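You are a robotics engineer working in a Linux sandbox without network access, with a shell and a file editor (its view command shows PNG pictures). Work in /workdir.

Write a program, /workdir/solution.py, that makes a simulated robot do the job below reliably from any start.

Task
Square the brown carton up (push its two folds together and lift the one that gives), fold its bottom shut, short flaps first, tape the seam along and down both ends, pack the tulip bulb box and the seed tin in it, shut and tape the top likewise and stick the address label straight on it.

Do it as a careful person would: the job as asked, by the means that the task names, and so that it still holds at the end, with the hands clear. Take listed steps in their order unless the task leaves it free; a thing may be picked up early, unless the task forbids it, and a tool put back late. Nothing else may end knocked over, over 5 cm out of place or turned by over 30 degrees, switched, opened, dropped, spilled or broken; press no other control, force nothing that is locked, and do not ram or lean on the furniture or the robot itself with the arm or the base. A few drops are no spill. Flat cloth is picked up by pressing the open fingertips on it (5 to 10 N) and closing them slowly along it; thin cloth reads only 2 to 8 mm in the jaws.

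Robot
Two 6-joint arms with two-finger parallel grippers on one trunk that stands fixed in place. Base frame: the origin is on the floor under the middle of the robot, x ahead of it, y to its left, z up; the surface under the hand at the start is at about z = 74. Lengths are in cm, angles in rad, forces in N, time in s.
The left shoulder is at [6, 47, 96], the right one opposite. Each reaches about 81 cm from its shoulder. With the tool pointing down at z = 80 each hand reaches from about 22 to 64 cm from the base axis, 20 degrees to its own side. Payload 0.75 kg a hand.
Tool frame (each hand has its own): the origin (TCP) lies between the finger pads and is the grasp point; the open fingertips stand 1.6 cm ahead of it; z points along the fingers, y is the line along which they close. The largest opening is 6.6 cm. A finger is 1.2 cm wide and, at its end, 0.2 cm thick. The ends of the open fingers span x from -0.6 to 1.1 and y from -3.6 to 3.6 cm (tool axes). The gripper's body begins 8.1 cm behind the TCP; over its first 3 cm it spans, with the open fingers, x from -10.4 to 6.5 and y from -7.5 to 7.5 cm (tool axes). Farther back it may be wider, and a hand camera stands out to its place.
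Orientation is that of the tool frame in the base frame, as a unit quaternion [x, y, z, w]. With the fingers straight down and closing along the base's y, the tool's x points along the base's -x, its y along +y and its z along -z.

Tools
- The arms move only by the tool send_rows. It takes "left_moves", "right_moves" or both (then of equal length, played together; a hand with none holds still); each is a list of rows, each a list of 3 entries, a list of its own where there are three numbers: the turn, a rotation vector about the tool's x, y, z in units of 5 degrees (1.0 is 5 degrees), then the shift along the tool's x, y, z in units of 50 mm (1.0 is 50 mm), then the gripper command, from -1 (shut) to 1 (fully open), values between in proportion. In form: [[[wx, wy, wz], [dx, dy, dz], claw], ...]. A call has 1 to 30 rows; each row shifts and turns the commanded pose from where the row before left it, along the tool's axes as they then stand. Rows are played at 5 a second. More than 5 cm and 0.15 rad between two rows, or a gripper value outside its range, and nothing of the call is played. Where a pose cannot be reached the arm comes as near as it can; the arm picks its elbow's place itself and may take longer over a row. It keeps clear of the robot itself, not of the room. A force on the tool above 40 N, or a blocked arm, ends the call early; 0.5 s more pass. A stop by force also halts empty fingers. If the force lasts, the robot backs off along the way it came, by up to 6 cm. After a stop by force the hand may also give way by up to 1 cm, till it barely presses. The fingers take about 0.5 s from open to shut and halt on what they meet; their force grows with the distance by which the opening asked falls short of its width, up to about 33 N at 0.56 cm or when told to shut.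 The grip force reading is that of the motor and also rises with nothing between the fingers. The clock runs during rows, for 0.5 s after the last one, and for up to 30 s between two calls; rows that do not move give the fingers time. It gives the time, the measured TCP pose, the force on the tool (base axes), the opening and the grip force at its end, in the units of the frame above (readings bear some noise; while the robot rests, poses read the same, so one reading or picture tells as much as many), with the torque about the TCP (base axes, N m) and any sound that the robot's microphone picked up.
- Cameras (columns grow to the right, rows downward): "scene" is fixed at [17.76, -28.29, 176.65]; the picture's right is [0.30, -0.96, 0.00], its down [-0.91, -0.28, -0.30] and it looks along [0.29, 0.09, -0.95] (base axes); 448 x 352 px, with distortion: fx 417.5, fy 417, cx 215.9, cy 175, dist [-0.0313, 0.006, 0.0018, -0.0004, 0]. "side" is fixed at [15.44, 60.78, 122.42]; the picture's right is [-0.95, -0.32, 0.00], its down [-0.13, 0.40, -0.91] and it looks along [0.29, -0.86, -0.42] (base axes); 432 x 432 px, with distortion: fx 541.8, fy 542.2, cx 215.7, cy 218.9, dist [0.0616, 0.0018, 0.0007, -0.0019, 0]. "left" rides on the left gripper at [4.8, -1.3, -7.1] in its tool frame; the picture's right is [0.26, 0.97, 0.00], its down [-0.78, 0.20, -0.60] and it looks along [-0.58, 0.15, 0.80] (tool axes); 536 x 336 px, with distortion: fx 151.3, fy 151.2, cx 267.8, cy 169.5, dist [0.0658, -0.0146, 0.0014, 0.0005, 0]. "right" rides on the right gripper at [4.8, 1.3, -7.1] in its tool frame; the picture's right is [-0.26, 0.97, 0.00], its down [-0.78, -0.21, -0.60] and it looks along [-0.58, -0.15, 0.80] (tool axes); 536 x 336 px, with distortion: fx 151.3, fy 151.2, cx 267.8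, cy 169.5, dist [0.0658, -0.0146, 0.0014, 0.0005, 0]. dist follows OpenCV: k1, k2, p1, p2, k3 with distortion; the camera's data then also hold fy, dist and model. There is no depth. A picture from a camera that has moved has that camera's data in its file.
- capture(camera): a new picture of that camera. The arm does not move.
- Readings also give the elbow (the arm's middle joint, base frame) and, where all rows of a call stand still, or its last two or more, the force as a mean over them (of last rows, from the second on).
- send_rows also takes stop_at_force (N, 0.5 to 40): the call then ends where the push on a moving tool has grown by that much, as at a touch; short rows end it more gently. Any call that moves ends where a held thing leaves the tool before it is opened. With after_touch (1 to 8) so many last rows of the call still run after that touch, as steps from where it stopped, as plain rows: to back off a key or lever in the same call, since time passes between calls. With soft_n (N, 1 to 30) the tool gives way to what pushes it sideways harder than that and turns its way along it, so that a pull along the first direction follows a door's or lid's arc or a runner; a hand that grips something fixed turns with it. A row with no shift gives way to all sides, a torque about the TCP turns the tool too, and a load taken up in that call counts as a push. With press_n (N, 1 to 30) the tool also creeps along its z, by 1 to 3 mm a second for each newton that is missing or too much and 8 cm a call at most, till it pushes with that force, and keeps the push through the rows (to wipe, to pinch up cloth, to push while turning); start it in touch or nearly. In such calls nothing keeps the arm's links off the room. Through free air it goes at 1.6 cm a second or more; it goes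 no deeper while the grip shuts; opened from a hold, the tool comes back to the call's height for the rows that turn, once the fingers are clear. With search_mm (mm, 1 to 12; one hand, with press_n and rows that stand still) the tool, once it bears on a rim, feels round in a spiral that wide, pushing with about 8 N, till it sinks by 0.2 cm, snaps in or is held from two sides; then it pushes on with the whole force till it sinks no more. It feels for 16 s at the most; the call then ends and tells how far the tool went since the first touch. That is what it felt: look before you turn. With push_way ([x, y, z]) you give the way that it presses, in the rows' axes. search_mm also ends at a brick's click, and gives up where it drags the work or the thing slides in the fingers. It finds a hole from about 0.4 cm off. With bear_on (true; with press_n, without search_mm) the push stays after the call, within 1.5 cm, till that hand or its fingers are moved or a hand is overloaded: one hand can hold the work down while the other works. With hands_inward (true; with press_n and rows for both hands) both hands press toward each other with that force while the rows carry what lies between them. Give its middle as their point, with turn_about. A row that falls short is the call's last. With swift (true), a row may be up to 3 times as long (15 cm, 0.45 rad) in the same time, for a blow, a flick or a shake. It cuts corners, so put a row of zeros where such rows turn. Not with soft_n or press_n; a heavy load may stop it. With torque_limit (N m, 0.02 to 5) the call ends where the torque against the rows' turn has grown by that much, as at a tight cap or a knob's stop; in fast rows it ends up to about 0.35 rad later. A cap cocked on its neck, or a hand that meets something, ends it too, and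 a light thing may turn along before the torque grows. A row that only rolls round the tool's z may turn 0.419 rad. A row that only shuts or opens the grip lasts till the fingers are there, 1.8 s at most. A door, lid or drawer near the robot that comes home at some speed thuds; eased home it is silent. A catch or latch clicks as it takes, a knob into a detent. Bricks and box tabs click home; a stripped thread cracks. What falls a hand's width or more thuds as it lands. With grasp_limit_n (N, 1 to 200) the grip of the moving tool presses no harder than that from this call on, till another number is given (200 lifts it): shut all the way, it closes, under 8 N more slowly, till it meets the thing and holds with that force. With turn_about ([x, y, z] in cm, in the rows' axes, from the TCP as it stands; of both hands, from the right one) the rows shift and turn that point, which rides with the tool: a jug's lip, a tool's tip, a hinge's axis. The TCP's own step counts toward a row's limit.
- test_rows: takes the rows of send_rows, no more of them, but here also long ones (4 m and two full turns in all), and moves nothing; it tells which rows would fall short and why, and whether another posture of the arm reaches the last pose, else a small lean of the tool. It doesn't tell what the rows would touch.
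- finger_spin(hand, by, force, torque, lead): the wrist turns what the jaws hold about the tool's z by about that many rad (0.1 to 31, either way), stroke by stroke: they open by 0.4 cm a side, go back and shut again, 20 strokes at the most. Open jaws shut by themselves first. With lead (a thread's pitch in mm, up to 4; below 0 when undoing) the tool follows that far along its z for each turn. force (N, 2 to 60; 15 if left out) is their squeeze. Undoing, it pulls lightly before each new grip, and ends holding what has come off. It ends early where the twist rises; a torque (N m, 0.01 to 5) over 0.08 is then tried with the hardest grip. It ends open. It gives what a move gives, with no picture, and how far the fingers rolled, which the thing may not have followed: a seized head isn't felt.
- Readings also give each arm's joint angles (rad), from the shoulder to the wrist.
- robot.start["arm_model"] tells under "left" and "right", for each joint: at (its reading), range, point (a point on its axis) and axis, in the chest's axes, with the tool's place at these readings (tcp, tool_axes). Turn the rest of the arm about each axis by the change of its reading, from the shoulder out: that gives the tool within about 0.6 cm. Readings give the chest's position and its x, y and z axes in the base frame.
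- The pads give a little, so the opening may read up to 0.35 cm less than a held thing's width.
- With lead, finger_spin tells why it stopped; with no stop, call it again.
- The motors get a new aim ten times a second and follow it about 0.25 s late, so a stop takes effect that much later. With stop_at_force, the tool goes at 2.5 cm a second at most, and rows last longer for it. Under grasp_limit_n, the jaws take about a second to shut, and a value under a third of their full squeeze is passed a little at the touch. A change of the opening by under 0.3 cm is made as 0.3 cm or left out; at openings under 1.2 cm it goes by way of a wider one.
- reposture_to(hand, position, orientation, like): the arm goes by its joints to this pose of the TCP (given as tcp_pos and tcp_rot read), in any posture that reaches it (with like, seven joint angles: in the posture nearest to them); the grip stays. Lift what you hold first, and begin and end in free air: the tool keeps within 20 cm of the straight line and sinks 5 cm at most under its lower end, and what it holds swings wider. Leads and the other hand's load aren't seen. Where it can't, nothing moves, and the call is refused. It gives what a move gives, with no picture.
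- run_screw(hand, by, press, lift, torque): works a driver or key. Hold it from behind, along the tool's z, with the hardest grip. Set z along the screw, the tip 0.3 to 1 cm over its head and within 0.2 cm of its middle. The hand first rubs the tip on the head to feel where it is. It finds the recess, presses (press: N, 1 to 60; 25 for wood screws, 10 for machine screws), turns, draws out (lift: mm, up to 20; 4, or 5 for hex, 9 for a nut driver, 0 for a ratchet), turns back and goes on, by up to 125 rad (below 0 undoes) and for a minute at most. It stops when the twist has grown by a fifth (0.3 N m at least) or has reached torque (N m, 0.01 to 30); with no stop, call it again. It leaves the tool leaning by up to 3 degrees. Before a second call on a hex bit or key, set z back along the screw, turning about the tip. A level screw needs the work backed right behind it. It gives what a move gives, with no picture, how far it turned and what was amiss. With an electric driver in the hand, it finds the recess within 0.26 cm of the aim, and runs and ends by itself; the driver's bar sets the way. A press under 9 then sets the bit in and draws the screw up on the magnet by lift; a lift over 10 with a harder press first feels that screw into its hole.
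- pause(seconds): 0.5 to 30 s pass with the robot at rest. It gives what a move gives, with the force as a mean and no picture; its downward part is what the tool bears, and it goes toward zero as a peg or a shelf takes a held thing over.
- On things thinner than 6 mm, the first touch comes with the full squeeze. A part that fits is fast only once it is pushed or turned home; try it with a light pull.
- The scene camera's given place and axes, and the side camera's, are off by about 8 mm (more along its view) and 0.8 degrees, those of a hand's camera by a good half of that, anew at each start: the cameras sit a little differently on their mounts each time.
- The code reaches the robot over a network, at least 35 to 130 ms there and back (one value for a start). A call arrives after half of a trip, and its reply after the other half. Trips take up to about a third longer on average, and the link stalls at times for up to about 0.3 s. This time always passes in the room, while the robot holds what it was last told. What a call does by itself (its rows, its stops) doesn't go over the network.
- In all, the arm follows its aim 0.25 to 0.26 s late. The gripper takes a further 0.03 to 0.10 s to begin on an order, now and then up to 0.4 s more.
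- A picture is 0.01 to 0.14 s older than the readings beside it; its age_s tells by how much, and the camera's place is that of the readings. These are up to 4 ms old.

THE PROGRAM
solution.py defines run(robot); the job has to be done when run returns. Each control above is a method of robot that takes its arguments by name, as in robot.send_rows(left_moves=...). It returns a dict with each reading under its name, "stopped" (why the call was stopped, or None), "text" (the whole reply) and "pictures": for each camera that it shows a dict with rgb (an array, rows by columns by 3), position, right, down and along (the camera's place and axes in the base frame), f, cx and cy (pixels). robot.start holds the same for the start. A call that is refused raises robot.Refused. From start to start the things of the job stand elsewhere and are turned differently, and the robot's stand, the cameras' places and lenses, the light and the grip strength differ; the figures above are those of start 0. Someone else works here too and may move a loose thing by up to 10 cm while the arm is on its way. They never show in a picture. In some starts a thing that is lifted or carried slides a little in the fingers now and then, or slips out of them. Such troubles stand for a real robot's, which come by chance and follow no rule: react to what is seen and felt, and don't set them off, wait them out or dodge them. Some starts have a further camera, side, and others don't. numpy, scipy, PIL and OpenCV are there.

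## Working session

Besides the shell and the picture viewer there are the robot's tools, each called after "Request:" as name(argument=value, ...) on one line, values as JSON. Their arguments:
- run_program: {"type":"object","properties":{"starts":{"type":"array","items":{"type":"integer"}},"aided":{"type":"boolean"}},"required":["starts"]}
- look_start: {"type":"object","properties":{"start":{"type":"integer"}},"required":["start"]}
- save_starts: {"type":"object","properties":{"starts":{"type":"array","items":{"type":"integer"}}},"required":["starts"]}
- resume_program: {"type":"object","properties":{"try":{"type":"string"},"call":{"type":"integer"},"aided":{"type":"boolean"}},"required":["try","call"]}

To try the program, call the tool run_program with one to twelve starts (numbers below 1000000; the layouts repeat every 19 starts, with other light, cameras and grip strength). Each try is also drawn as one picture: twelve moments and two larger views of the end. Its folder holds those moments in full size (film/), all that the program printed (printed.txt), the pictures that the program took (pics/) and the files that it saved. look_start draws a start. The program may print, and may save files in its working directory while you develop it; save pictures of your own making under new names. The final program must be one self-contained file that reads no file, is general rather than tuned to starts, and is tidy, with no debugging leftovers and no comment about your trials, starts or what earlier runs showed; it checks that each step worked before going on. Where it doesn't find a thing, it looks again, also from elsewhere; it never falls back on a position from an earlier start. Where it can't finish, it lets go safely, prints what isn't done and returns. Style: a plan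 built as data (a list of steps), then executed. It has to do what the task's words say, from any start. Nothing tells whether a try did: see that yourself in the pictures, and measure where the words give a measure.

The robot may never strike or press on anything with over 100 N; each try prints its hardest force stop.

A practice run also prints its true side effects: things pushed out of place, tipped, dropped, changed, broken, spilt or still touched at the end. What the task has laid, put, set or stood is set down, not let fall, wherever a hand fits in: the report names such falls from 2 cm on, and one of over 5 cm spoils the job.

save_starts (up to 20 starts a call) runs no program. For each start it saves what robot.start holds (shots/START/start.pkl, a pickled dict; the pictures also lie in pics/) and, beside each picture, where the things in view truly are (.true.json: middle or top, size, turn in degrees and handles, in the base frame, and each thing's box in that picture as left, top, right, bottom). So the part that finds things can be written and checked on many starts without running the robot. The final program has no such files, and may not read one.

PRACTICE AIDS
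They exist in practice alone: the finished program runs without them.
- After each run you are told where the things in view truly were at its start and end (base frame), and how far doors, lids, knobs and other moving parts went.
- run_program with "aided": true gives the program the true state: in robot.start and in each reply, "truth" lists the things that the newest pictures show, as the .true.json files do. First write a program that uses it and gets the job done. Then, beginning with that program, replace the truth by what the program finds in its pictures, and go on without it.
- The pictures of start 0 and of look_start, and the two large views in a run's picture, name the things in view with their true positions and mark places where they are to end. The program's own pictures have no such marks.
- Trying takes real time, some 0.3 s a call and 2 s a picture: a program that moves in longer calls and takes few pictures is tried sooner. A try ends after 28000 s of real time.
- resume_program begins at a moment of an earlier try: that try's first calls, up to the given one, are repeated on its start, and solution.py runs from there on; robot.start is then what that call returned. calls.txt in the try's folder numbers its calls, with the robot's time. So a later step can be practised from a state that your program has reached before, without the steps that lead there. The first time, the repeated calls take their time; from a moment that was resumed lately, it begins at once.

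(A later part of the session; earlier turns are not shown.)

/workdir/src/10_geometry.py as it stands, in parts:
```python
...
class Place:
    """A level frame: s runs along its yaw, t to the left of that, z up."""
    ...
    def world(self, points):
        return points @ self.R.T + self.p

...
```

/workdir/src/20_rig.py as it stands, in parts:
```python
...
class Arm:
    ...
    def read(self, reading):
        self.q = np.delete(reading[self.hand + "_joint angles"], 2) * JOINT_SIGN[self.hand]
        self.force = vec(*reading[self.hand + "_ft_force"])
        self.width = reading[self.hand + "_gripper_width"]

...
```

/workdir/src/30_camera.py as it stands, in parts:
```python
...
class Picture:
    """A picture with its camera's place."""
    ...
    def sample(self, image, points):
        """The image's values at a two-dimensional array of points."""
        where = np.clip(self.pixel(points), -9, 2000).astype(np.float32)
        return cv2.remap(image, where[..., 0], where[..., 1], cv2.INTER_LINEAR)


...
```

```bash
cd /workdir && cat mock2.py sv.py fv.py core.py; cat runs/079_start4/printed.txt | head -40; ls runs/079_start4 runs/079_start4/pics | head -60; cat e_square.py e_stand.py
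```

```text
import sys,pickle,json,numpy as np,runpy,os,io,contextlib,traceback
os.environ['MOCK']='1'
ns=runpy.run_path('solution.py'); globals().update({k:ns[k] for k in 'Pose rot rad deg inverse room JOINT_SIGN HANDS Rotation forward vec norm'.split()})
from scipy.spatial import cKDTree
def blk(x,y,z): return np.stack(np.meshgrid(*[np.linspace(a,b,int((b-a)/1.2)+2) for a,b in (x,y,z)]),-1).reshape(-1,3)
BODY=np.vstack([blk((-2,2),(-7.5,7.5),(-11.1,-8.1)),blk((-10.4,-2),(-2.5,2.5),(-13,-8.1)),blk((2,6.5),(-2,2),(-10,-7.1)),blk((-2,3),(-3,3),(-22,-11))])
def cloud(h,q,w):
    P,J=ns['chain'](h,q); f=np.array([[x*(0.6+0.22*d),y*(w/2+k*(0.2+0.2*d)),1.6-d] for d in range(10) for x in (-1,0,1) for y in (-1,1) for k in (0,1)])
    arm=[p+d for p in np.linspace(J[2][0],J[4][0],12) for d in 2.5*np.vstack([np.eye(3),-np.eye(3)])]
    return np.vstack([np.vstack([BODY,f])@P.R.T+P.p,arm])
class M:
    class Refused(Exception): pass
    def __init__(s,a):
        s.start=pickle.load(open(f'shots/{a}/start.pkl','rb')); s.start['truth']=json.load(open(f'shots/{a}/pics/000_scene.true.json'))['things']
        s.load(s.start,{t['name']:t for t in s.start['truth']}); s.n=0; s.near={}; s.m=9; s.rows=0
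    def load(s,last,truth,sent=None):
        s.l=dict(last); s.l.pop('pictures',0); s.l.pop('truth',0); s.l.update(stopped=None,text=''); s.truth=list(truth.values()); s.start['truth']=s.truth
        s.q={h:np.delete(s.l[h+'_joint angles'],2)*JOINT_SIGN[h] for h in HANDS}; s.p=sent or {h:forward(h,s.q[h]) for h in HANDS}
    def send_rows(s,**k):
        for i in range(max(len(k.get(h+'_moves',[])) for h in HANDS)):
          for h in HANDS:
            for w,d,g in k.get(h+'_moves',[])[i:i+1]:
                assert norm(d)<=1.0001 and norm(w)*rad(5)<=0.1501 and abs(g)<=1,(w,d,g)
                p,R=s.p[h]; s.p[h]=Pose(p+R@np.array(d)*5,R@rot(np.array(w)*rad(5))); s.q[h]=inverse(h,s.p[h],s.q[h]); s.m=min(s.m,room(s.q[h])); s.rows+=1
                s.l[h+'_gripper_width']=3.3*(g+1)
            s.l[h+'_joint angles']=list(np.insert(s.q[h]*JOINT_SIGN[h],2,0))
          if norm(s.p['left'].p-s.p['right'].p)<32:
            A,B=[cloud(h,s.q[h],s.l[h+'_gripper_width']) for h in HANDS]; D,I=cKDTree(A).query(B); d=D.min(); j=D.argmin()
            if d<1.3 and os.environ.get('V'): print(d.round(1),(s.p['left'].R.T@(A[I[j]]-s.p['left'].p)).round(1),(s.p['right'].R.T@(B[j]-s.p['right'].p)).round(1),'NEAR')
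            if d<2.5:
                ln=[f.lineno for f in traceback.extract_stack() if f.filename=='solution.py' and f.lineno>N0][-1:]; s.near[str(ln and ln[0]-N0)]=round(min(d,s.near.get(str(ln and ln[0]-N0),9)),1)
        for h in HANDS: s.l[h+'_joint angles']=list(np.insert(s.q[h]*JOINT_SIGN[h],2,0))
        s.n+=1; return dict(s.l)
    def reposture_to(s,hand,position,orientation,like):
        s.p[hand]=Pose(np.array(position),Rotation.from_quat(orientation).as_matrix()); s.q[hand]=np.delete(like,2)*JOINT_SIGN[hand]; return s.send_rows()
    def capture(s,camera): return {'pictures':s.start['pictures'],'truth':s.truth}
    def pause(s,seconds): return dict(s.l)
N0=len(open('solution.py').read().split('\n'))-len(open(os.environ.get('EXP','e.py')).read().split('\n'))
m=M(sys.argv[1]); o=io.StringIO()
try:
    with contextlib.redirect_stdout(o): ns['run'](m)
    print('mock ok, calls',m.n,'rows',m.rows,'min room',round(m.m,3),'hands near (e.py line: cm)',{k:float(v) for k,v in m.near.items()})
except Exception as e:
    print(o.getvalue()[-300:]); print(''.join(traceback.format_exception(e)[2:])[-700:])
if os.environ.get('V'): print(o.getvalue())
# sv.py RUN cols scale [filter regex] [first:last] -> v/a.png
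import sys,glob,re
from tools_m import *
r=glob.glob(f'runs/{int(sys.argv[1]):03d}_*')[0]
F=[f for f in sorted(glob.glob(r+'/pics/*.png')) if '/000_' not in f and re.search(sys.argv[4] if len(sys.argv)>4 else '',f.split('/')[-1])]
if len(sys.argv)>5: F=eval('F['+sys.argv[5]+']')
print(len(F)); montage(F,'v/a.png',int(sys.argv[2]),float(sys.argv[3]))
# fv.py RUN slice [x0 y0 x1 y1] [scale] : film frames -> v/a.png
import sys,glob
from PIL import Image,ImageDraw
r=glob.glob(f'runs/{int(sys.argv[1]):03d}_*')[0]; F=eval('sorted(glob.glob(r+"/film/*.png"))['+sys.argv[2]+']')
b=tuple(map(int,sys.argv[3:7])) if len(sys.argv)>6 else (150,60,520,330); k=float(sys.argv[7]) if len(sys.argv)>7 else 1
w,h=int((b[2]-b[0])*k),int((b[3]-b[1])*k); n=min(4,len(F)); im=Image.new('RGB',(w*n,h*((len(F)+n-1)//n)))
for i,f in enumerate(F):
    t=Image.open(f).crop(b).resize((w,h),Image.LANCZOS); ImageDraw.Draw(t).text((2,2),f.split('/')[-1],fill='yellow'); im.paste(t,(w*(i%n),h*(i//n)))
im.save('v/a.png')
import glob as _g
exec(''.join(open(f).read() for f in sorted(_g.glob('/workdir/src/[0-8]*.py')))+open('/workdir/dev.py').read())
  held [-0.84  0.09  0.89] 46.0
  held [-0.42  0.14  0.7 ] 46.5
[-12.6   0.3  -5.7] RIP [-8.6  1.2 -5. ] SNAP, RIP [-8.4  0.7 -3.2] RIP [-8.2  0.5  0.6] [-7.7  0.2  1.6] [-10.4  -1.1   3.1] [-8.5 -0.6  2.2] [-8.9 -1.2  1.7] [-4.4 -0.7  1.7] SNAP [0.8 0.2 1.5] [5.9 0.3 1.5] RIP [10.  -0.2  1.2] [14.   1.7  3. ] [14.2  0.7 -0.5] == wall call 461 t 666.3
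RIP [12.1 -1.1  0.2] [12.1 -0.4 -0.4] [12.2 -0.  -1.4] [12.2  0.  -2.3] [12.1  0.2 -3. ]      backB=90 backT=90 frontT=90 leftT=90 leftW=89 rightT=90 c=[35.  -6.6 79.2] yaw=-61 ez=0.00 a=[0. 0. 1.]
[ 8.7  1.  -1.8] SNAP   gun [51.1, -47.0, 99.1] 24.0 62 [75.6, 105.9]
 r tip [ 51.2 -47.4  98.7] err [0.09 0.06 0.29] [-0.3 -0.7  0.2] F [ 1.  0. -2.] w 2.16
  gun [42.3, -51.8, 76.9] 28.0 0 [74.0, 79.8]
 r tip [ 41.7 -52.   76. ] err [0.88 0.07 0.6 ] [ 0.2 -1.8  0.2] F [-7.  0.  8.] w 2.18
     
== shut call 485 t 698.4
   label [-15.4  19.6  11.7] 62 26 [93.7, 98.4]
== label call 494 t 714.8
   label [-0.5  2.9  5.8] -1 30 [87.4, 93.0]
   label [0.3 3.  0.8] -2 5 [84.4, 86.0]
   label [0.2 3.  0.8] -2 5 [84.4, 86.0]
   label [0.2 3.  0.8] -2 4 [84.4, 86.0]
   label [0.2 3.  0.8] -2 4 [84.4, 85.9]
   label [0.1 3.  0.4] -2 2 [84.4, 85.2]
   label [0.1 3.  0.2] -2 0 [84.4, 84.7]
   label [0.1 3.  0.1] -2 0 [84.4, 84.5]
   label [0.2 2.9 0.1] -2 0 [84.4, 84.5]
     
runs/079_start4:
calls.txt
ck_label.bin
ck_shut.bin
ck_wall.bin
film
film.png
pics
printed.txt
solution.py

runs/079_start4/pics:
479_scene.json
479_scene.png
488_right.json
488_right.png
490_right.json
490_right.png
522_scene.json
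522_scene.png
523_side.json
523_side.png
530_right.json
530_right.png
531_side.json
531_side.png
533_right.json
533_right.png
534_side.json
534_side.png
539_scene.json
539_scene.png
540_side.json
540_side.png
549_side.json
549_side.png
553_side.json
553_side.png
559_side.json
559_side.png
565_side.json
565_side.png
570_side.json
570_side.png
574_side.json
574_side.png
577_side.json
577_side.png
582_side.json
582_side.png
586_side.json
586_side.png
590_side.json
590_side.png
591_scene.json
591_scene.png
592_side.json
592_side.png
@safe
def run(robot):
    job=restore(robot); rig=job.rig; r=rig.robot; T=r.all
    P=rig.left.target; yaw=azimuth(P.R[:,2]); e=heading(yaw); L=tip_of(P)+0.3*e; L[2]=TABLE; H=L+21.38*e; RR=aim(yaw+180,65,90)
    l=lambda d,z,p=30:tip(L+d*e+z*Z,aim(yaw,p,0))
    rig.move(left=[shifted(P,-1.5*e+1*Z),shifted(P,-2*e+12*Z)],push={'left':0*e}); rig.left.grip=1
    rig.fly(left=[l(0,12),l(-2,1)]); rig.move(left=l(-1.5,3)); 
    rig.move(left=l(-1,0.9),right=shifted(cage(H,e,24,RR),2.2*e),step=1.5,push={'left':-3*Z}); show(job,'left')
    rig.move(left=l(0,0.9),right=cage(H,e,26,RR),step=1.5); show(job,'left'); state(job,'scene')
    for th0,th1,P in ((30,55,2),(60,100,1.5)):
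        A=np.arange(th0,th1+1,5)
        rig.move(left=[l(0-0.5*x/100,0.9) for x in A],right=[cage(H,e,x,RR,sink=0.8) for x in A],step=1,push={'left':0.8*P*e-3*Z,'right':-P*e}); show(job,*HANDS); state(job,'scene')
    s=8
    rig.move(left=l(-0.5+s,1.4),right=cage(H+s*e,e,100,RR,sink=0.8),step=1,push={'left':1.5*e}); H=H+s*e; show(job,*HANDS); state(job,'scene')
    rig.stay('right',rows=2,push={'right':-2*e-6*Z}); show(job,'right')
    rig.move(left=[l(2,2.5),l(-4,12),l(-8,20)],push={'left':0*e},step=2); state(job,'scene')
    for A in (np.arange(105,116,5),np.arange(120,136,5)):
        rig.move(right=[cage(H,e,x,RR,sink=0.8) for x in A],step=1,hold=2); show(job,'right'); state(job,'scene')
    rig.move(right=[cage(H,e,x,RR,sink=0.5) for x in np.arange(130,99,-5)],step=1,push={'right':0*e}); state(job,'scene')
    P=rig.right.target; rig.move(right=shifted(P,-8*P.R[:,2])); state(job,'scene'); rig.swing(**PARK); state(job); ck(job,'tube')
@safe
def run(robot):
    job=restore(robot); rig=job.rig; r=rig.robot; T=r.all
    c=vec(36.4,-17.3,81.8); th=83; yaw=-94; e=heading(yaw); a=heading(yaw+90)
    hinge=c+7.68*np.cos(rad(th))*e+7.68*np.sin(rad(th))*Z-5.15*a
    def g(d,p,z=0): R=aim(yaw+90,p,-90); return tip(hinge+d*R[:,2]+z*Z,R)
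    C=vec(38,-14,0); Y2=-65; a2=heading(Y2+90); f=lambda z,p=87:tip(C+7.68*a2+z*Z,aim(Y2+90,p,-90))
    rig.right.grip=1
    rig.fly(right=[g(-10,25,6),g(-9.5,20,-2),g(-1.2,13),g(-1.2,13,10),f(101),f(93)])
    rig.move(right=g(-9.5,20,-2)); rig.settle('right')
    rig.move(right=[g(-5,15,-0.5),g(-1.2,13)],step=1.5); show(job,'right')
    rig.jaws(rows=6,limit=15,right=-1); state(job,'scene')
    rig.move(right=[g(-1.2,13,8),g(0,40,12),f(101,70),f(96)],push={'right':0.9*Z}); rig.settle('right'); show(job,'right'); state(job)
    rig.move(right=f(92.7),step=0.7,hold=1,push={'right':0*Z}); show(job,'right')
    rig.jaws(right=0); rig.move(right=f(103)); rig.swing(**PARK); c,yaw=carton(job); ck(job,'stand')
    e=heading(yaw); a=heading(yaw+90); rig.left.grip=rig.right.grip=-1
    def sh(s,phi,rr,out=0,up=0):
        return tip(c+4.75*Z-2.5*a+s*(10.68+out-rr*np.sin(rad(phi))+0.4*np.cos(rad(phi)))*e+(rr*np.cos(rad(phi))+0.4*np.sin(rad(phi))+up)*Z,aim(yaw+90+90*s,68,90*s))
    both=lambda *A,**k:dict(left=[sh(-1,*x) for x in A],right=[sh(1,*x) for x in A])
    rig.fly(**both((0,6,3,8),(0,6,2),(135,3.5))); rig.move(**both((0,6,2))); rig.settle(*HANDS)
    rig.move(step=1,**both(*[(p,np.interp(p,(0,90,135),(6,4.5,3.5))) for p in (0,15,30,45)])); show(job,*HANDS); state(job,'scene')
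    rig.move(step=1,**both(*[(p,np.interp(p,(0,90,135),(6,4.5,3.5))) for p in (60,75,90)])); show(job,*HANDS); state(job,'scene')
    rig.move(step=1,hold=1,**both(*[(p,np.interp(p,(0,90,135),(6,4.5,3.5))) for p in (105,120,135,145)])); show(job,*HANDS); state(job,'scene')
    rig.move(**both((90,3.5,0,3),(90,3.5,2,12))); c,yaw=carton(job); ck(job,'short')
```

```bash
cd /workdir && tail -32 runs/033_start4/solution.py; cat shots/4/pics/000_scene.true.json | head -c 5000
```

```text
    return run
def cage(H,e,th,R,pitch=65,sink=0):
    n=np.sin(rad(pitch))*e-np.cos(rad(pitch))*Z
    F=H+(15.35*np.cos(rad(th))+0.15)*e; F[2]=TABLE+0.35+15.35*np.sin(rad(th))-sink
    su=6.6*(np.sin(rad(pitch))+np.cos(rad(pitch))/np.tan(rad(max(th,pitch))))
    return tip(F-su*e+3.3*n,R)
SAVED=b'eJytWQt0E2UWbklLpRQs0G2BSg3Io7xC0jRNUx6T2mKUUJS2lGcpSTrtJKaZMJnQlgWFPcWKjrLQcfF1kF1eehQQRRY8wKQgqCwgAgtbUVdEhYpSoSIILOw/8///5NVHumdzejKT+e/cud93v3v/m3RZzEstg6OkF6eYQlv56SOX80v5dE7B2Ct5TlEI3vGlWIa20izPxT7B0DW18uVoF2+eyCksTqf0McHK0NUupc3CsLRLuhLjslSRfMgC191GuliG5Ev5dJPxYY9WfJl8Q46Kr2MmYyEnnZBcjMe+GFnpYKAm41AtNCeaXhFfr5KcotZSzZt8sxCUGNbuZHlzFBdfQdNsGUu7yxZDH4XLkI/CBskH6eV6s16n3a20ep1WpZWuEWOmEsOuUn2l+/NxgHoUg7FogeSRpJIkg1E4yCRs+UAUMkg2+fLg46kUcxTVPzigYiM083L9AplS2l0eezmJompziVMAgBCeEUXlG4yfXgypxeFp8fXRiDoxKkSbl7vPQ5LlStbuQo/zf0bwJ00Ng++EiUL+kzF8+STND99o+aZ9+Asw/F6W8nKG9HiUTouVdKJIQi6icMwcCkeDw8FuUDhpFdLLZByOcEdFBWSjJCo0nOLZEivgBN4IwkkOotxJVrDKaiR2EFd7qyjAhyHLJt8AdGIsfB/mg4utoheRHlBOrJdxgWOMpcbukbIotGxLWnzetM1E7E2/fmDVvJH+qLlYt30RKELoHCd7tOx8D64HFw3qwYhu43p4KC9bRrtJF7yzBLEu+/Vyg8KBgGpn6SplhdPiRmg7MUKgJyCufbIGZNBxlMVV7iRFnJKpAQXiS5NNEQQLlYWpobIlVjAZfnrW7Z5+eUXabpLKgeI3ImcpoWRTE2So1MT2GEgLAlfB0K62KOjMCnOA8PiUoR2NysPYkTZ9fUNNwrDLQiAwdr+OIXYCcz5Yxo6fFwn2YBlbLbYnZZHj/t2eSXAnz92MQGXjTlF4GFbS/0HwuQNQNeXObkfwFcaIBT8wXMugjQamuiMLlOZHMO2DcAOSJYfT/Cgiwif3ImwSQZqFEInn/4DoTf2fJD4oPIehCi/pzIiaJXnPwerVhyU6tMj1OG05MgPI1ELNkRmY13aR+4U+H+5AuOnp38eMI2fUAj8DlvYYSG2jfEPS3qEJznsTgjQ0rNzkvCON+obJ0mivvDtCjfLeilA/FNZOIsl7ShAkMNpRAZtYSfvLKNe5yKNvvJxrPD2E5q/9Skb5y8UKlicRPImB/Bk7zd/AcHEGpa+kQwuE55EEVJIGbaiGFqLsmThsgmJoX7MdNWeIOX84bopHQ2olIs2mtZGe8LLtzArXLc6lvxhxLjF2PW5q/hJ7BW/KnWL3d6z5QROjL+doqHYWmJZ1ij1BmveUFWAOJRlUoMHXUEVORRVp1GCNhkym6VEokSNwyQZMpm2Mgm1MpqltUByoPrxVdmgXvF9ORhT7JmhDuA5roybc+SbIksRp6WhvbX9sCtpb83DSx4fmCe2tOFeR7K0JjPi1weImlZXe4C+BQQvBVMglh9oAyKABRRDwJXAS1uRInM8ULRou4ZdAowHFGcGXwKLWdubSPJyWKQlYTSgWi5e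Lc5KWCifJSnLc7f9IfSjdW7QeVZgetTrjjFOow+2FOceRa7FUUVGS1H6TbyY8pwSgRF9wuLOViGAvF+O0eKQAuDgPQOYmy/lpADFZw/KzYhVRUWyO0qBV6ePFqaWMtbnL3LQnRzk3U6PSZY9RZmhVBt0YpUGt0pb6TRga3DUXXMsYo1SrDJn6McqxapVaq0FHZCr+0YyNBLbgslZaFN+1srMqugrkFa6roYEmS/Sp1iCLSsYOYmbKqu3lLJWjzFJlId92VyW4jPyD2+BlB20Hm7DFVQlSJIWo0xpEf1oxRuB2jFKjytLqpHO9QfyUoc6Gz83EQZFOK10NbtYYVDpgos1WZYuWGRmqjIzSeKlIA4jSZANPwIPOoNIAvxq1XqXLDDSDZIkA1RqJLpFQ8WOWFJk6S4+tA/jKUIk+QXRiiDpsEERXpnS3lAE1NmiDLeQ6hC41uh7CF/Crz86UwtPrshBjGQBYBgxZzBGIRwdTpc+WI8OcjdWpRHRa6aDJ0KgMkFSl9CCPEswKdLXSohS7j9Jipb2g31Ek6Hm0c4RHuVhJV0DwBqgTTSZg3EaRHlYJ2LazdtqF0GtQcAYdIBTbWGokFHM14ooavZWOEXUgZT7kAr5aWspz0SxoCDPhRgD2jYBigHWef2Sie8PZeLDnoQHLWIKmkQBrBvVI4rTYP5P+aCKuFJy8+tbtiybhjf2LPtlpmOXf9bheQTUCW/Ap1LnlE188+nmB6xlQMNAYeTIJH+Gn1cETkusbXjsA3kDoi+sTVkG8idgDmzhaDNQFhHSeWPLzaspjIs7opDO5i5uIW3hrBwATrQWnTERr0Y3jTcn1JuEAxE9yAaUFCdWujRcZBR10oYii0GSc/6K07QBmgmoMmmf0gVa+ggbE/5xvV81Lv34wyBwnQHjCKj74Dpg2zsLHCDtAGM7n803EjuHNNaf/8yvJ9Q6uOvicWLTnC60oA8RNtFmBLSmgCOFjNmLmeXQib21cvzYqMiAHfcPrkpfvxqthWRCak+tHd0uYYhIuaUQYd/1ZMEbrzYe3tKwzCVQDu9fx1C0QeZNkDe5KE6XyIBBRQLVKDuVfXny5PuRnfi3aS1VdK1zIX3dRASevmXw9hpz4fkHuSkBzcP1CHHUhfIHauzdPlBFQir+WRVtJfL9EBU8Ofp7FZb8SQ+2Cl8PsSDDZsIwXJAbYUfdTqdRgagQ1lnqD0lLllJGqpcxgC7WCIYmp8sDpROSE5xS5TJX8u3aMOBLw1C2uO11R4QHbO5fs8la5a1VlNpohVVVeJ2u3MIylFkw1ZQxpo10e8FAbyzeAMUyy5Lk4Vzk0aQBzyAo+L9rK1/OFfLo52tx9Be9QRANRxJaztW5SvKtbRTa/8llooOCiJ/DTpk2bcg+8pDdzFMtbV+apb+fP8cQoNwm35yWY1y1xE4/va9xcNNwqmIuPPea7fyfRelc/7JnEt4UTTzdX/7pvrcCD27gYq8VD8o5u4IGOWPAmRuOIAyc4HAX4fD/4vDKvf0KvlSX5CkE4O3ZL+uXfdwp0yZuKrTffgY7AoOkFZdKBp+6yJ/VJItV+u2IHMXTvhuI7444Le3qnPd4j7iIx7Kclz6X8003csBUuuXzuSWE8ufTxlAerUKhibfHmaC7G7fVQEcYc1c5L8hi9sLN4E8REBNHvSASX2uTfQ63+eQlxXpAOujPEyHmrDlxPv0WcKrAmzjLsFOqTm47fKGolLt5+6+rJggMEpA22gk7AaCAY2KJOCfgIe0u8D3oKbTkxlbTF2RlA6Fk9sOzew9PJ88I249GDX8aeIZ5UnXYuU98iHoPaEZLUno8H2FoJNvPw6qZFjTD2GI/YGLmYJ2ggoemR5SPxhbq1L9/IN/713aGzkni98d2CT5nhsTONosOOPJgVz2Afj351J67/dkez0Ddz7yc9bReIPw8f8+bp8i3CsPS5u5QLLxB1F7/+979Kmon3Ju5/qte+7cLygdMmDqovEcx29cz4Xe8LO4e8POOdiy2Sqp7hlwME5YylMkLpQvn8QqCj0M4RryOmWMZeFWEq2lNsh0rubiln7KBTrQTdK1Zq+jx1GzUs6q7DBlxT9yIDGK3ou2Cga7VQlDPMV5DJEMem3ovfurZGeOiz+V+UuKqJz2MzdsQ9upFIHfX7049ZXpVYdCSJniMSgDp+xqGDH7xH/HTVxWU1biN0X97RpTK7oJvUjt0ERLl7zvoZ1zI/JsYVLH3dsKNRMJ672ZrS5zviq9f7f2Ee5hFafyl6+71N1UTOB5uK49ZTUhocQ6IDNgPHQxHH3BH1jlGdx4wyOyWh2+j65Gbh7uma5uGaS8K6li2Hzfpo462nHHvZBkqQlptuEg+uuDx9d1ozpETXeZSoO7wqjTKx6D99rUiJNyH0CSJ03Bo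cEyPmGTptRs4uodYTbcQUHJN+FLhJYDvpYfmi58ngLcKm8NTd7PxJ32uMHvuLP375coFv0uToHqMuzelSU4jn7J9O3d4iHK6rXB9VtIxYVWTYsfW7RsI44Mb1M6ZnhX1RabcmbWsh4mfXz130e6NwzTtnxsZzjcIL1S0+d7cDQtNRrrGh1N8UHMURc9RZCwhtGRKsuV1037WG4LCK93qtXjTBUHdwW3CUgxVxxiFrxd+FYiaLB9wpFFQs19NjI11kGckwNBNhT/zD5s3C1OTzhNs+orxH6mfEd1uTXowd/4PwOdfNfXzmHOI+fupd4oFqwfHD8s+3f7QGbufdpYFBGrOoW11Ry0vb/1I3YUA/49/HXSaysn4TNs5iPx3Rf5CvK2qhHV+9llx5gtiv38OO/+SS8PW4yfcV/OlbYfU/PjpUeuUK0XPNgeW93UeIlPo1H7/mPEjM7N3r3uazZUTexj67Nwy5IOTctv14Y1MzIavF1kXJt6i+2fHFsH7GD/df3lB39BphK1z3t8Q3HugSiF8Tz20peu6EcM3cR+n2XRLqf9t1/ELdt0LxqIy725uvECfSMn/KfP6I8PXVynnJ+w8K19LWNCydZBIOHTk0s2zUBeGie7pXt94PAoy+Xqvqvx/ktPc='
@safe
def run(robot):
    job=restore(robot); rig=job.rig; r=rig.robot; T=r.all; rig.left.grip=rig.right.grip=-1
    t=T['brown carton left wall']; yaw=azimuth(vec(*t['axis']))+90; e=heading(yaw); L=vec(*t['centre'][:2],TABLE)-7.7*e; F=L+36.6*e; H=L+21.38*e
    l=lambda d,z,p=66:tip(L+d*e+z*Z,aim(yaw,p,-90)); rr=lambda d,z,p=92:tip(F+(d+.3+(p-80)*0.015)*e+z*Z,aim(yaw+180,p,90))
    rig.fly(left=[l(-1.2,12),l(-1.5,0),l(8,0,50)],right=[rr(1.2,12),rr(1.2,0),cage(H+8*e,e,135,aim(yaw+180,65,90))])
    rig.move(left=l(-0.8,3),right=rr(1.2,3)); rig.settle(*HANDS)
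    rig.move(left=l(-0.8,1.2),right=rr(1.2,1.2),step=.4)
    rig.touch('left',l(-0.8,-1.5),7); rig.stay('left',rows=2,push={'left':-10*Z}); rig.touch('right',rr(1.2,-1.5),7)
    zl=rig.left.target.p[2]-l(0,0).p[2]; zr=rig.right.pose.p[2]-rr(0,0).p[2]
    if MOCK: zl=zr=0
    d=(tip_of(rig.left.target)-L)@e+0.3; L=L+d*e; F=F+d*e; H=H+d*e
    rig.move(right=rr(-0.3,zr+.1),step=0.3)
    rig.stay(*HANDS,rows=6,push={'left':11*e-10*Z,'right':-13*e})
    rig.move(right=rr(-0.3,1.8),step=0.4); show(job,*HANDS); ck(job,'lift')
    def th(tag):
        r.capture(camera='scene'); v=r.all['brown carton left wall']['now']; print(tag,v,rig.right.force.round(),end='; '); return v>4
    for p in range(88,59,-4):
        rig.move(right=rr(-0.3,1.8,p),swing=0.02)
        if th(p): return
    rig.move(right=rr(-0.3,1.8,92),swing=0.02)
    if th('back'): return
    for p in (70,74,78,62,58):
        rig.move(left=l(-0.3,zl,p),swing=0.02)
        if th(('L',p)): return
{"time_s": 0.0, "things": [{"name": "brown carton", "centre": [36.9, -9.4, 74.2], "size": [21.0, 10.1, 0.4], "yaw": -96.0, "tilt": 0, "foot_top_z": [74.0, 74.3]}, {"name": "tulip bulb box", "centre": [34.3, 11.4, 77.5], "size": [13.0, 5.2, 7.0], "yaw": -30.0, "tilt": 0, "foot_top_z": [74.0, 81.0], "box": [184, 232, 200, 260]}, {"name": "brown carton inside", "top": [32.4, -8.9, 81.8], "size": [19.8, 13.8], "yaw": -96.0}, {"name": "seed tin", "centre": [30.4, 23.0, 77.7], "size": [5.5, 5.5, 7.5], "yaw": 141.0, "tilt": 0, "foot_top_z": [74.0, 81.5]}, {"name": "address label", "centre": [55.1, 17.2, 81.5], "size": [7.6, 11.4, 0.0], "yaw": -88.0, "tilt": 0, "foot_top_z": [81.4, 81.6], "box": [115, 162, 151, 207]}, {"name": "brown carton left wall", "centre": [37.2, -6.4, 74.8], "moves": "turns", "axis": [-0.99, 0.11, 0.0], "pivot":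 [36.4, -13.8, 74.9], "now": 2.0, "shut_open": [90.0, 0.0], "box": [207, 181, 264, 223]}, {"name": "brown carton left bottom flap", "centre": [28.8, -5.5, 74.8], "handles": [[25.5, -7.5, 74.9]], "moves": "turns", "axis": [-0.11, -0.99, 0.03], "pivot": [32.5, -5.9, 74.8], "now": 0.0, "shut_open": [90.0, 0.0], "box": [221, 203, 275, 245]}, {"name": "brown carton front bottom flap", "centre": [28.0, -8.4, 74.2], "handles": [[25.4, -4.7, 74.2]], "moves": "turns", "axis": [0.11, 0.99, 0.0], "pivot": [31.8, -8.8, 74.2], "now": 0.0, "shut_open": [90.0, 0.0], "box": [222, 204, 290, 247]}, {"name": "brown carton back wall", "centre": [35.3, -24.3, 75.1], "moves": "turns", "axis": [-0.99, 0.11, 0.0], "pivot": [34.2, -34.7, 74.9], "now": 178.0, "shut_open": [90.0, 0.0], "box": [257, 162, 325, 204]}, {"name": "brown carton left top flap", "centre": [45.6, -7.3, 74.8], "handles": [[48.6, -7.6, 74.8]], "moves": "turns", "axis": [0.11, 0.99, -0.03], "pivot": [41.8, -6.9, 74.8], "now": 0.0, "shut_open": [90.0, 0.0], "box": [197, 155, 245, 195]}, {"name": "brown carton back bottom flap", "centre": [26.4, -23.3, 75.1], "handles": [[23.1, -26.4, 75.1]], "moves": "turns", "axis": [-0.11, -0.99, 0.0], "pivot": [30.2, -23.7, 75.1], "now": 0.0, "shut_open": [90.0, 0.0], "box": [266, 175, 336, 225]}, {"name": "brown carton front top flap", "centre": [45.7, -10.3, 74.2], "handles": [[48.7, -10.6, 74.2]], "moves": "turns", "axis": [-0.11, -0.99, 0.0], "pivot": [41.9, -9.9, 74.2], "now": 0.0, "shut_open": [90.0, 0.0], "box": [196, 154, 247, 194]}, {"name": "brown carton right wall", "centre": [35.0, -27.3, 74.4], "moves": "turns", "axis": [-0.99, 0.11, 0.0], "pivot": [35.8, -19.8, 74.3], "now": 2.0, "shut_open": [90.0, 0.0]}, {"name": "brown carton back top flap", "centre": [44.1, -25.2, 75.1], "handles":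 [[47.1, -25.5, 75.1]], "moves": "turns", "axis": [0.11, 0.99, 0.0], "pivot": [40.3, -24.8, 75.1], "now": 0.0, "shut_open": [90.0, 0.0], "box": [240, 127, 302, 172]}, {"name": "brown carton right bottom flap", "centre": [26.5, -26.4, 74.4], "handles": [[23.8, -23.7, 74.4]], "moves": "turns", "axis": [0.11, 0.99, -0.03], "pivot": [30.3, -26.8, 74.4], "now": -0.0, "shut_open": [90.0, 0.0]}, {"name": "label feeder", "centre": [57.7, 17.3, 77.7], "size": [12.0, 11.8, 7.5], "yaw": -88.0, "tilt": 0, "foot_top_z": [74.0, 81.5], "box": [105, 152, 158, 207]}]}
```

```bash
cd /workdir && cat runs/073_start4/printed.txt | cut -c1-260 | head -40; echo; cat runs/071_start4/printed.txt | cut -c1-200 | head -30; sed -n 432,470p runs/079_start4/calls.txt | cut -c1-200
```

```text
  held [-0.6   0.14  0.46] 42.8
   [-12.6  -0.   -6. ] [-12.5  -0.1  -6.1] [-12.7  -0.4  -5.9] -3.0 [-6.  5. -2.] 2.16
   [-10.1   0.1  -6. ] [-8.8  1.  -5.3] [-12.    0.7  -5.5] -9.0 [-11.   6.  -2.] 2.36
RIP    [-10.1  -0.5  -4. ] [-8.4  0.7 -3.2] [-11.9  -0.   -3.4] -10.0 [-8.  1. -8.] 2.38
RIP    [-10.1  -1.   -1. ] [-8.3  0.3 -0.2] [-12.   -0.1  -0.4] -11.0 [-7.  1. -8.] 2.4
RIP    [-11.1  -1.2   0. ] [-8.5  0.   1.1] [-11.3  -0.4   0.7] -7.0 [ 3. -4. -7.] 2.32
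   [-11.1  -1.2   1.7] [-10.1  -1.    1.9] [-10.9  -1.    1.7] -3.0 [ 4. -4. -8.] 2.16
   [-9.3 -0.6  1.7] [-8.4 -0.4  2. ] [-9.2 -0.4  1.8] -3.0 [-4.  5.  0.] 2.16
   [-9.  -0.3  1.4] [-8.8 -1.   1.7] [-9.1 -0.7  1.4] -4.0 [-4.  4.  4.] 2.16
RIP, RIP    [-4.   0.3  1.4] [-4.6 -0.6  1.7] [-5.  -0.2  1.4] -9.0 [-3.  4.  4.] 2.16
RIP, RIP    [0.  0.6 1.4] [0.6 0.1 1.6] [0.1 0.9 1.4] -18.0 [-1.  5.  4.] 2.16
RIP, RIP    [4.  0.6 1.4] [ 5.9 -0.1  1.6] [5.1 0.5 1.5] -26.0 [ 1. -0.  1.] 2.16
RIP    [8.5 0.6 1.4] [10.1 -0.3  0.9] [8.7 1.  1.4] -41.0 [-3. -3.  1.] 2.18
   [13.1  0.8  1.4] [13.8  1.3  2.5] [13.3  2.6  2.5] -60.0 [-4. -3. -4.] 2.16
   [13.1 -0.  -1.5] [13.9  0.6 -0.8] [13.3  1.8 -0.8] -80.0 [-4. -3. -3.] 2.16
== wall call 250 t 362.5
RIP    [12.1 -0.3 -1.5] [12.3 -0.3 -1.1] [12.1  1.  -2. ] -81.0 [ 9.  1. -2.] 2.18
RIP    [12.1 -0.1 -3. ] [12.3 -0.4 -2.3] [12.1  1.  -3.4] -81.0 [ 3. -3. -2.] 2.2
RIP    [12.1  0.1 -4.5] [12.3 -0.1 -3.7] [12.   1.2 -4.8] -82.0 [ 4. -3. -2.] 2.2
   [12.1  0.1 -6. ] [12.3  0.  -5.3] [12.1  1.3 -6.4] -81.0 [ 2. -4. -1.] 2.2
   [12.1  0.1 -7. ] [12.3  0.1 -6.5] [12.   1.4 -7.2] -82.0 [ 3. -4. -1.] 2.2
     backB=89 frontB=90 leftB=90 leftW=89 rightB=90 c=[ 38.1 -13.4  86.6] yaw=-61 ez=0.00 a=[ 0.  0. -1.]
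   [12.1  0.  -6.5] [10.8  1.3 -4.1] [12.1  2.2 -5.8] -47.0 [ 6.  4. -5.] 2.28
SNAP    [12.1 -0.8 -6.5] [10.6  1.  -3.9] [12.1  1.9 -5.3] -40.0 [ 8.  5. -6.] 2.28
     backB=89 frontB=90 leftB=90 leftW=89 rightB=90 c=[ 38.  -13.4  86.6] yaw=-61 ez=0.00 a=[ 0.  0. -1.]
== taped call 270 t 376.8
  gun [49.6, -47.2, 99.3] 24.0 64 [75.7, 106.1]
 r tip [ 49.8 -47.2  98.6] err [ 0.2  -0.14  0.11] [-0.4 -0.2 -0.4] F [-4.  1. -3.] w 2.16
  gun [40.8, -52.3, 77.0] 26.0 1 [73.9, 80.0]
 r tip [ 40.2 -51.7  76. ] err [ 1.31 -0.43  0.73] [-0.5 -2.4 -0.8] F [-5. -1.  4.] w 2.18
     
     
== back call 288 t 402.3

[ 39.4 -52.1  76.9] 25.0
     backB=87 backT=-3 frontB=90 frontT=6 leftB=90 leftW=89 rightB=90 c=[ 37.6 -13.7  86.6] yaw=-61 ez=0.00 a=[ 0.  0. -1.]
== held call 201 t 297.6
  held [-0.65  0.13  0.89] 41.8
== gun call 209 t 312.0
  held [-0.6   0.14  0.46] 42.8
  roller aim [-12.6  -0.   -5. ] joints [-12.6  -0.   -5.1] F [-6.  5. -2.] wd 2.16
  [ 216 ['heard: rip'] ]
  roller aim [-9.6  0.  -5. ] joints [-8.7  1.  -4.3] F [-13.   5.  -2.] wd 2.36
  [ 217 ['heard: rip'] ]
  roller aim [-9.6 -0.6 -3. ] joints [-8.1  0.8 -2.2] F [-8.  2. -8.] wd 2.44
  roller aim [-12.1  -1.1  -1. ] joints [-10.8  -0.5  -0.6] F [ 3. -4. -7.] wd 2.18
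  roller aim [-11.6  -0.8   2.1] joints [-10.7  -0.4   2.5] F [ 5. -5. -9.] wd 2.16
  [ 220 ['heard: rip'] ]
  roller aim [-8.  -0.5  1.9] joints [-7.2 -0.3  2.4] F [-6.  6.  1.] wd 2.16
  [ 221 ['heard: rip'] ]
  roller aim [-8.  -0.4  1.4] joints [-7.9 -0.7  2. ] F [-4.  4.  8.] wd 2.16
     backB=89 frontB=90 frontT=4 leftB=90 leftW=89 rightB=90 c=[ 37.8 -13.6  86.6] yaw=-61 ez=0.00 a=[ 0.  0. -1.]
     backB=90 frontB=90 leftB=90 leftW=89 rightB=90 c=[ 37.8 -13.6  86.6] yaw=-61 ez=0.00 a=[ 0.  0. -1.]
  [ 231 ['heard: rip'] ]
  roller aim [-4.   0.1  1.4] joints [-3.7 -0.3  1.9] F [-3.  5.  4.] wd 2.16
  [ 232 ['heard: rip, rip'] ]
  roller aim [0.  0.3 1.4] joints [1.9 0.4 2. ] F [-1.  5.  4.] wd 2.16
  [ 233 ['heard: rip, rip'] ]
  roller aim [4.5 0.  1.4] joints [ 6.3 -0.4  1.3] F [-1. -1.  7.] wd 2.18
  [ 234 ['heard: rip, rip'] ]
  roller aim [9.  0.3 1.4] joints [11.3 -0.5  0.8] F [-3. -3.  1.] wd 2.24
  roller aim [11.5  0.6  1.4] joints [14.  -0.4 -0.9] F [-4. -4. -6.] wd 2.16
  roller aim [12.1  0.8 -0.3] joints [12.9  1.1 -0.5] F [-4. -3. -4.] wd 2.16
  roller aim [12.1  0.2 -1. ] joints [12.3  0.8 -0.1] F [ 6.  1. -2.] wd 2.24
432 611.2 s send_rows
433 613.2 s send_rows
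434 617.2 s send_rows
435 617.2 s capture
436 621.2 s send_rows
437 621.3 s capture
438 625.5 s send_rows
439 626.5 s send_rows
440 627.5 s send_rows
441 628.4 s send_rows
442 630.2 s send_rows
443 632.2 s send_rows
444 633.6 s send_rows
445 635.2 s send_rows
446 636.4 s send_rows
447 637.5 s send_rows
448 638.7 s send_rows
449 639.7 s send_rows
450 640.5 s send_rows
451 642.0 s send_rows
452 643.5 s send_rows
453 644.4 s send_rows
454 645.6 s send_rows
455 646.8 s send_rows
456 649.7 s send_rows
457 652.6 s send_rows
458 655.6 s send_rows
459 659.1 s send_rows
460 663.3 s send_rows
461 666.3 s send_rows
462 667.5 s send_rows
463 668.7 s send_rows
464 669.9 s send_rows
465 671.0 s send_rows
466 672.0 s send_rows
467 672.1 s capture
468 672.1 s capture
469 674.7 s send_rows
470 676.5 s send_rows
```

```bash
cd /workdir && python3 -c "
from PIL import Image
a=Image.open('runs/079_start4/pics/592_side.png').crop((170,170,330,330)).resize((480,480),Image.LANCZOS)
b=Image.open('runs/079_start4/pics/591_scene.png').crop((170,140,310,280)).resize((480,480),Image.LANCZOS)
im=Image.new('RGB',(960,480)); im.paste(a,(0,0)); im.paste(b,(480,0)); im.save('v/a.png')"
```

```text
(no output)
```

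View /workdir/v/a.png

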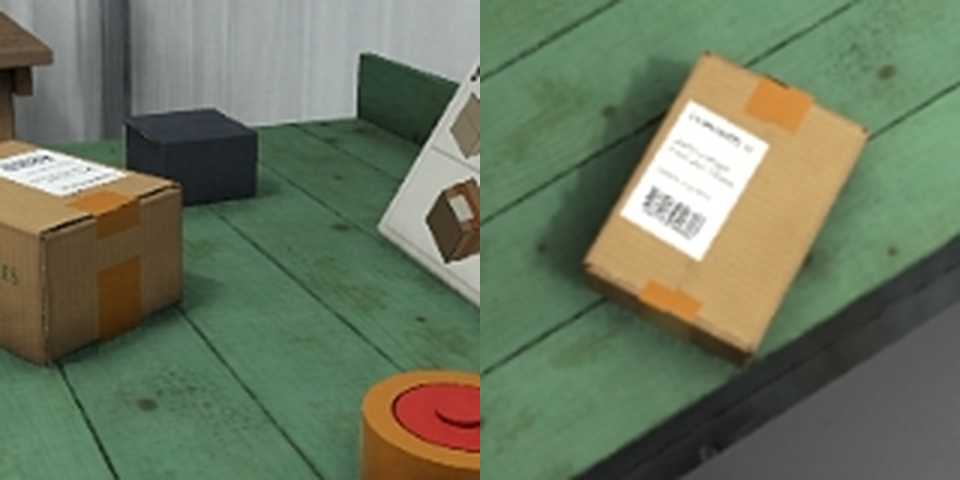

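```bash
cd /workdir && python3 -c "
from PIL import Image
a=Image.open('runs/079_start4/pics/523_side.png')
b=Image.open('runs/079_start4/pics/522_scene.png')
im=Image.new('RGB',(a.width+b.width,max(a.height,b.height))); im.paste(a,(0,0)); im.paste(b,(a.width,0)); im.save('v/a.png')"
```

```text
(no output)
```

View /workdir/v/a.png

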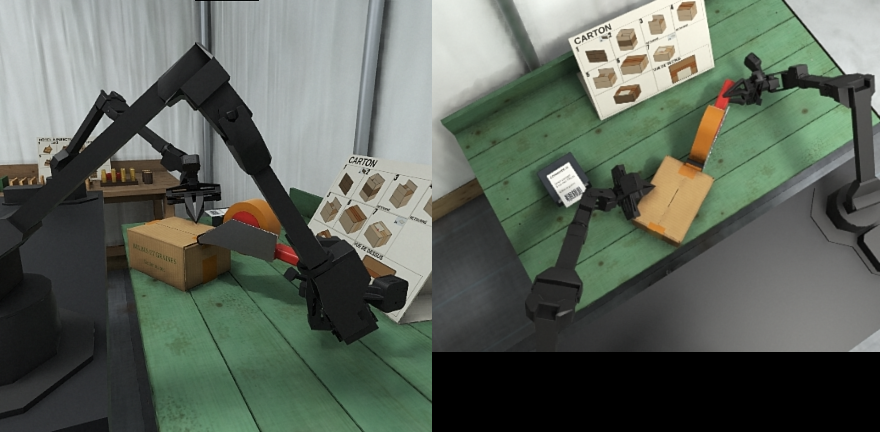

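```bash
cd /workdir && cat > t5.py <<'E'
from core import *
import json
from PIL import Image
def load(f):
    d=json.load(open(f+'.json')); d=d.get('camera',d); d['rgb']=np.array(Image.open(f+'.png').convert('RGB')); return Picture(d)
if __name__=='__main__':
    print(open('runs/079_start4/pics/591_scene.json').read()[:600])
    P=load('runs/079_start4/pics/591_scene'); box=Place((35,-6.6,84.5),-61)
    t,z=np.meshgrid(np.arange(-10,10,.05),np.arange(3,-14,-.05)); pts=box.world(np.stack([0*t-10.85,t,z],-1))
    Image.fromarray(P.sample(P.rgb,pts)).save('v/a.png')
E
python3 t5.py
```

```text
{"position": [11.59, 15.49, 213.11], "right": [-0.5231, -0.8523, 0.0], "down": [-0.8179, 0.5021, -0.2809], "along": [0.2394, -0.147, -0.9597], "f": 463.4, "cx": 215.9, "cy": 175.0, "fy": 462.7, "dist": [-0.0313, 0.006, 0.0018, -0.0004, 0], "model": "radial", "age_s": 0.041}
```

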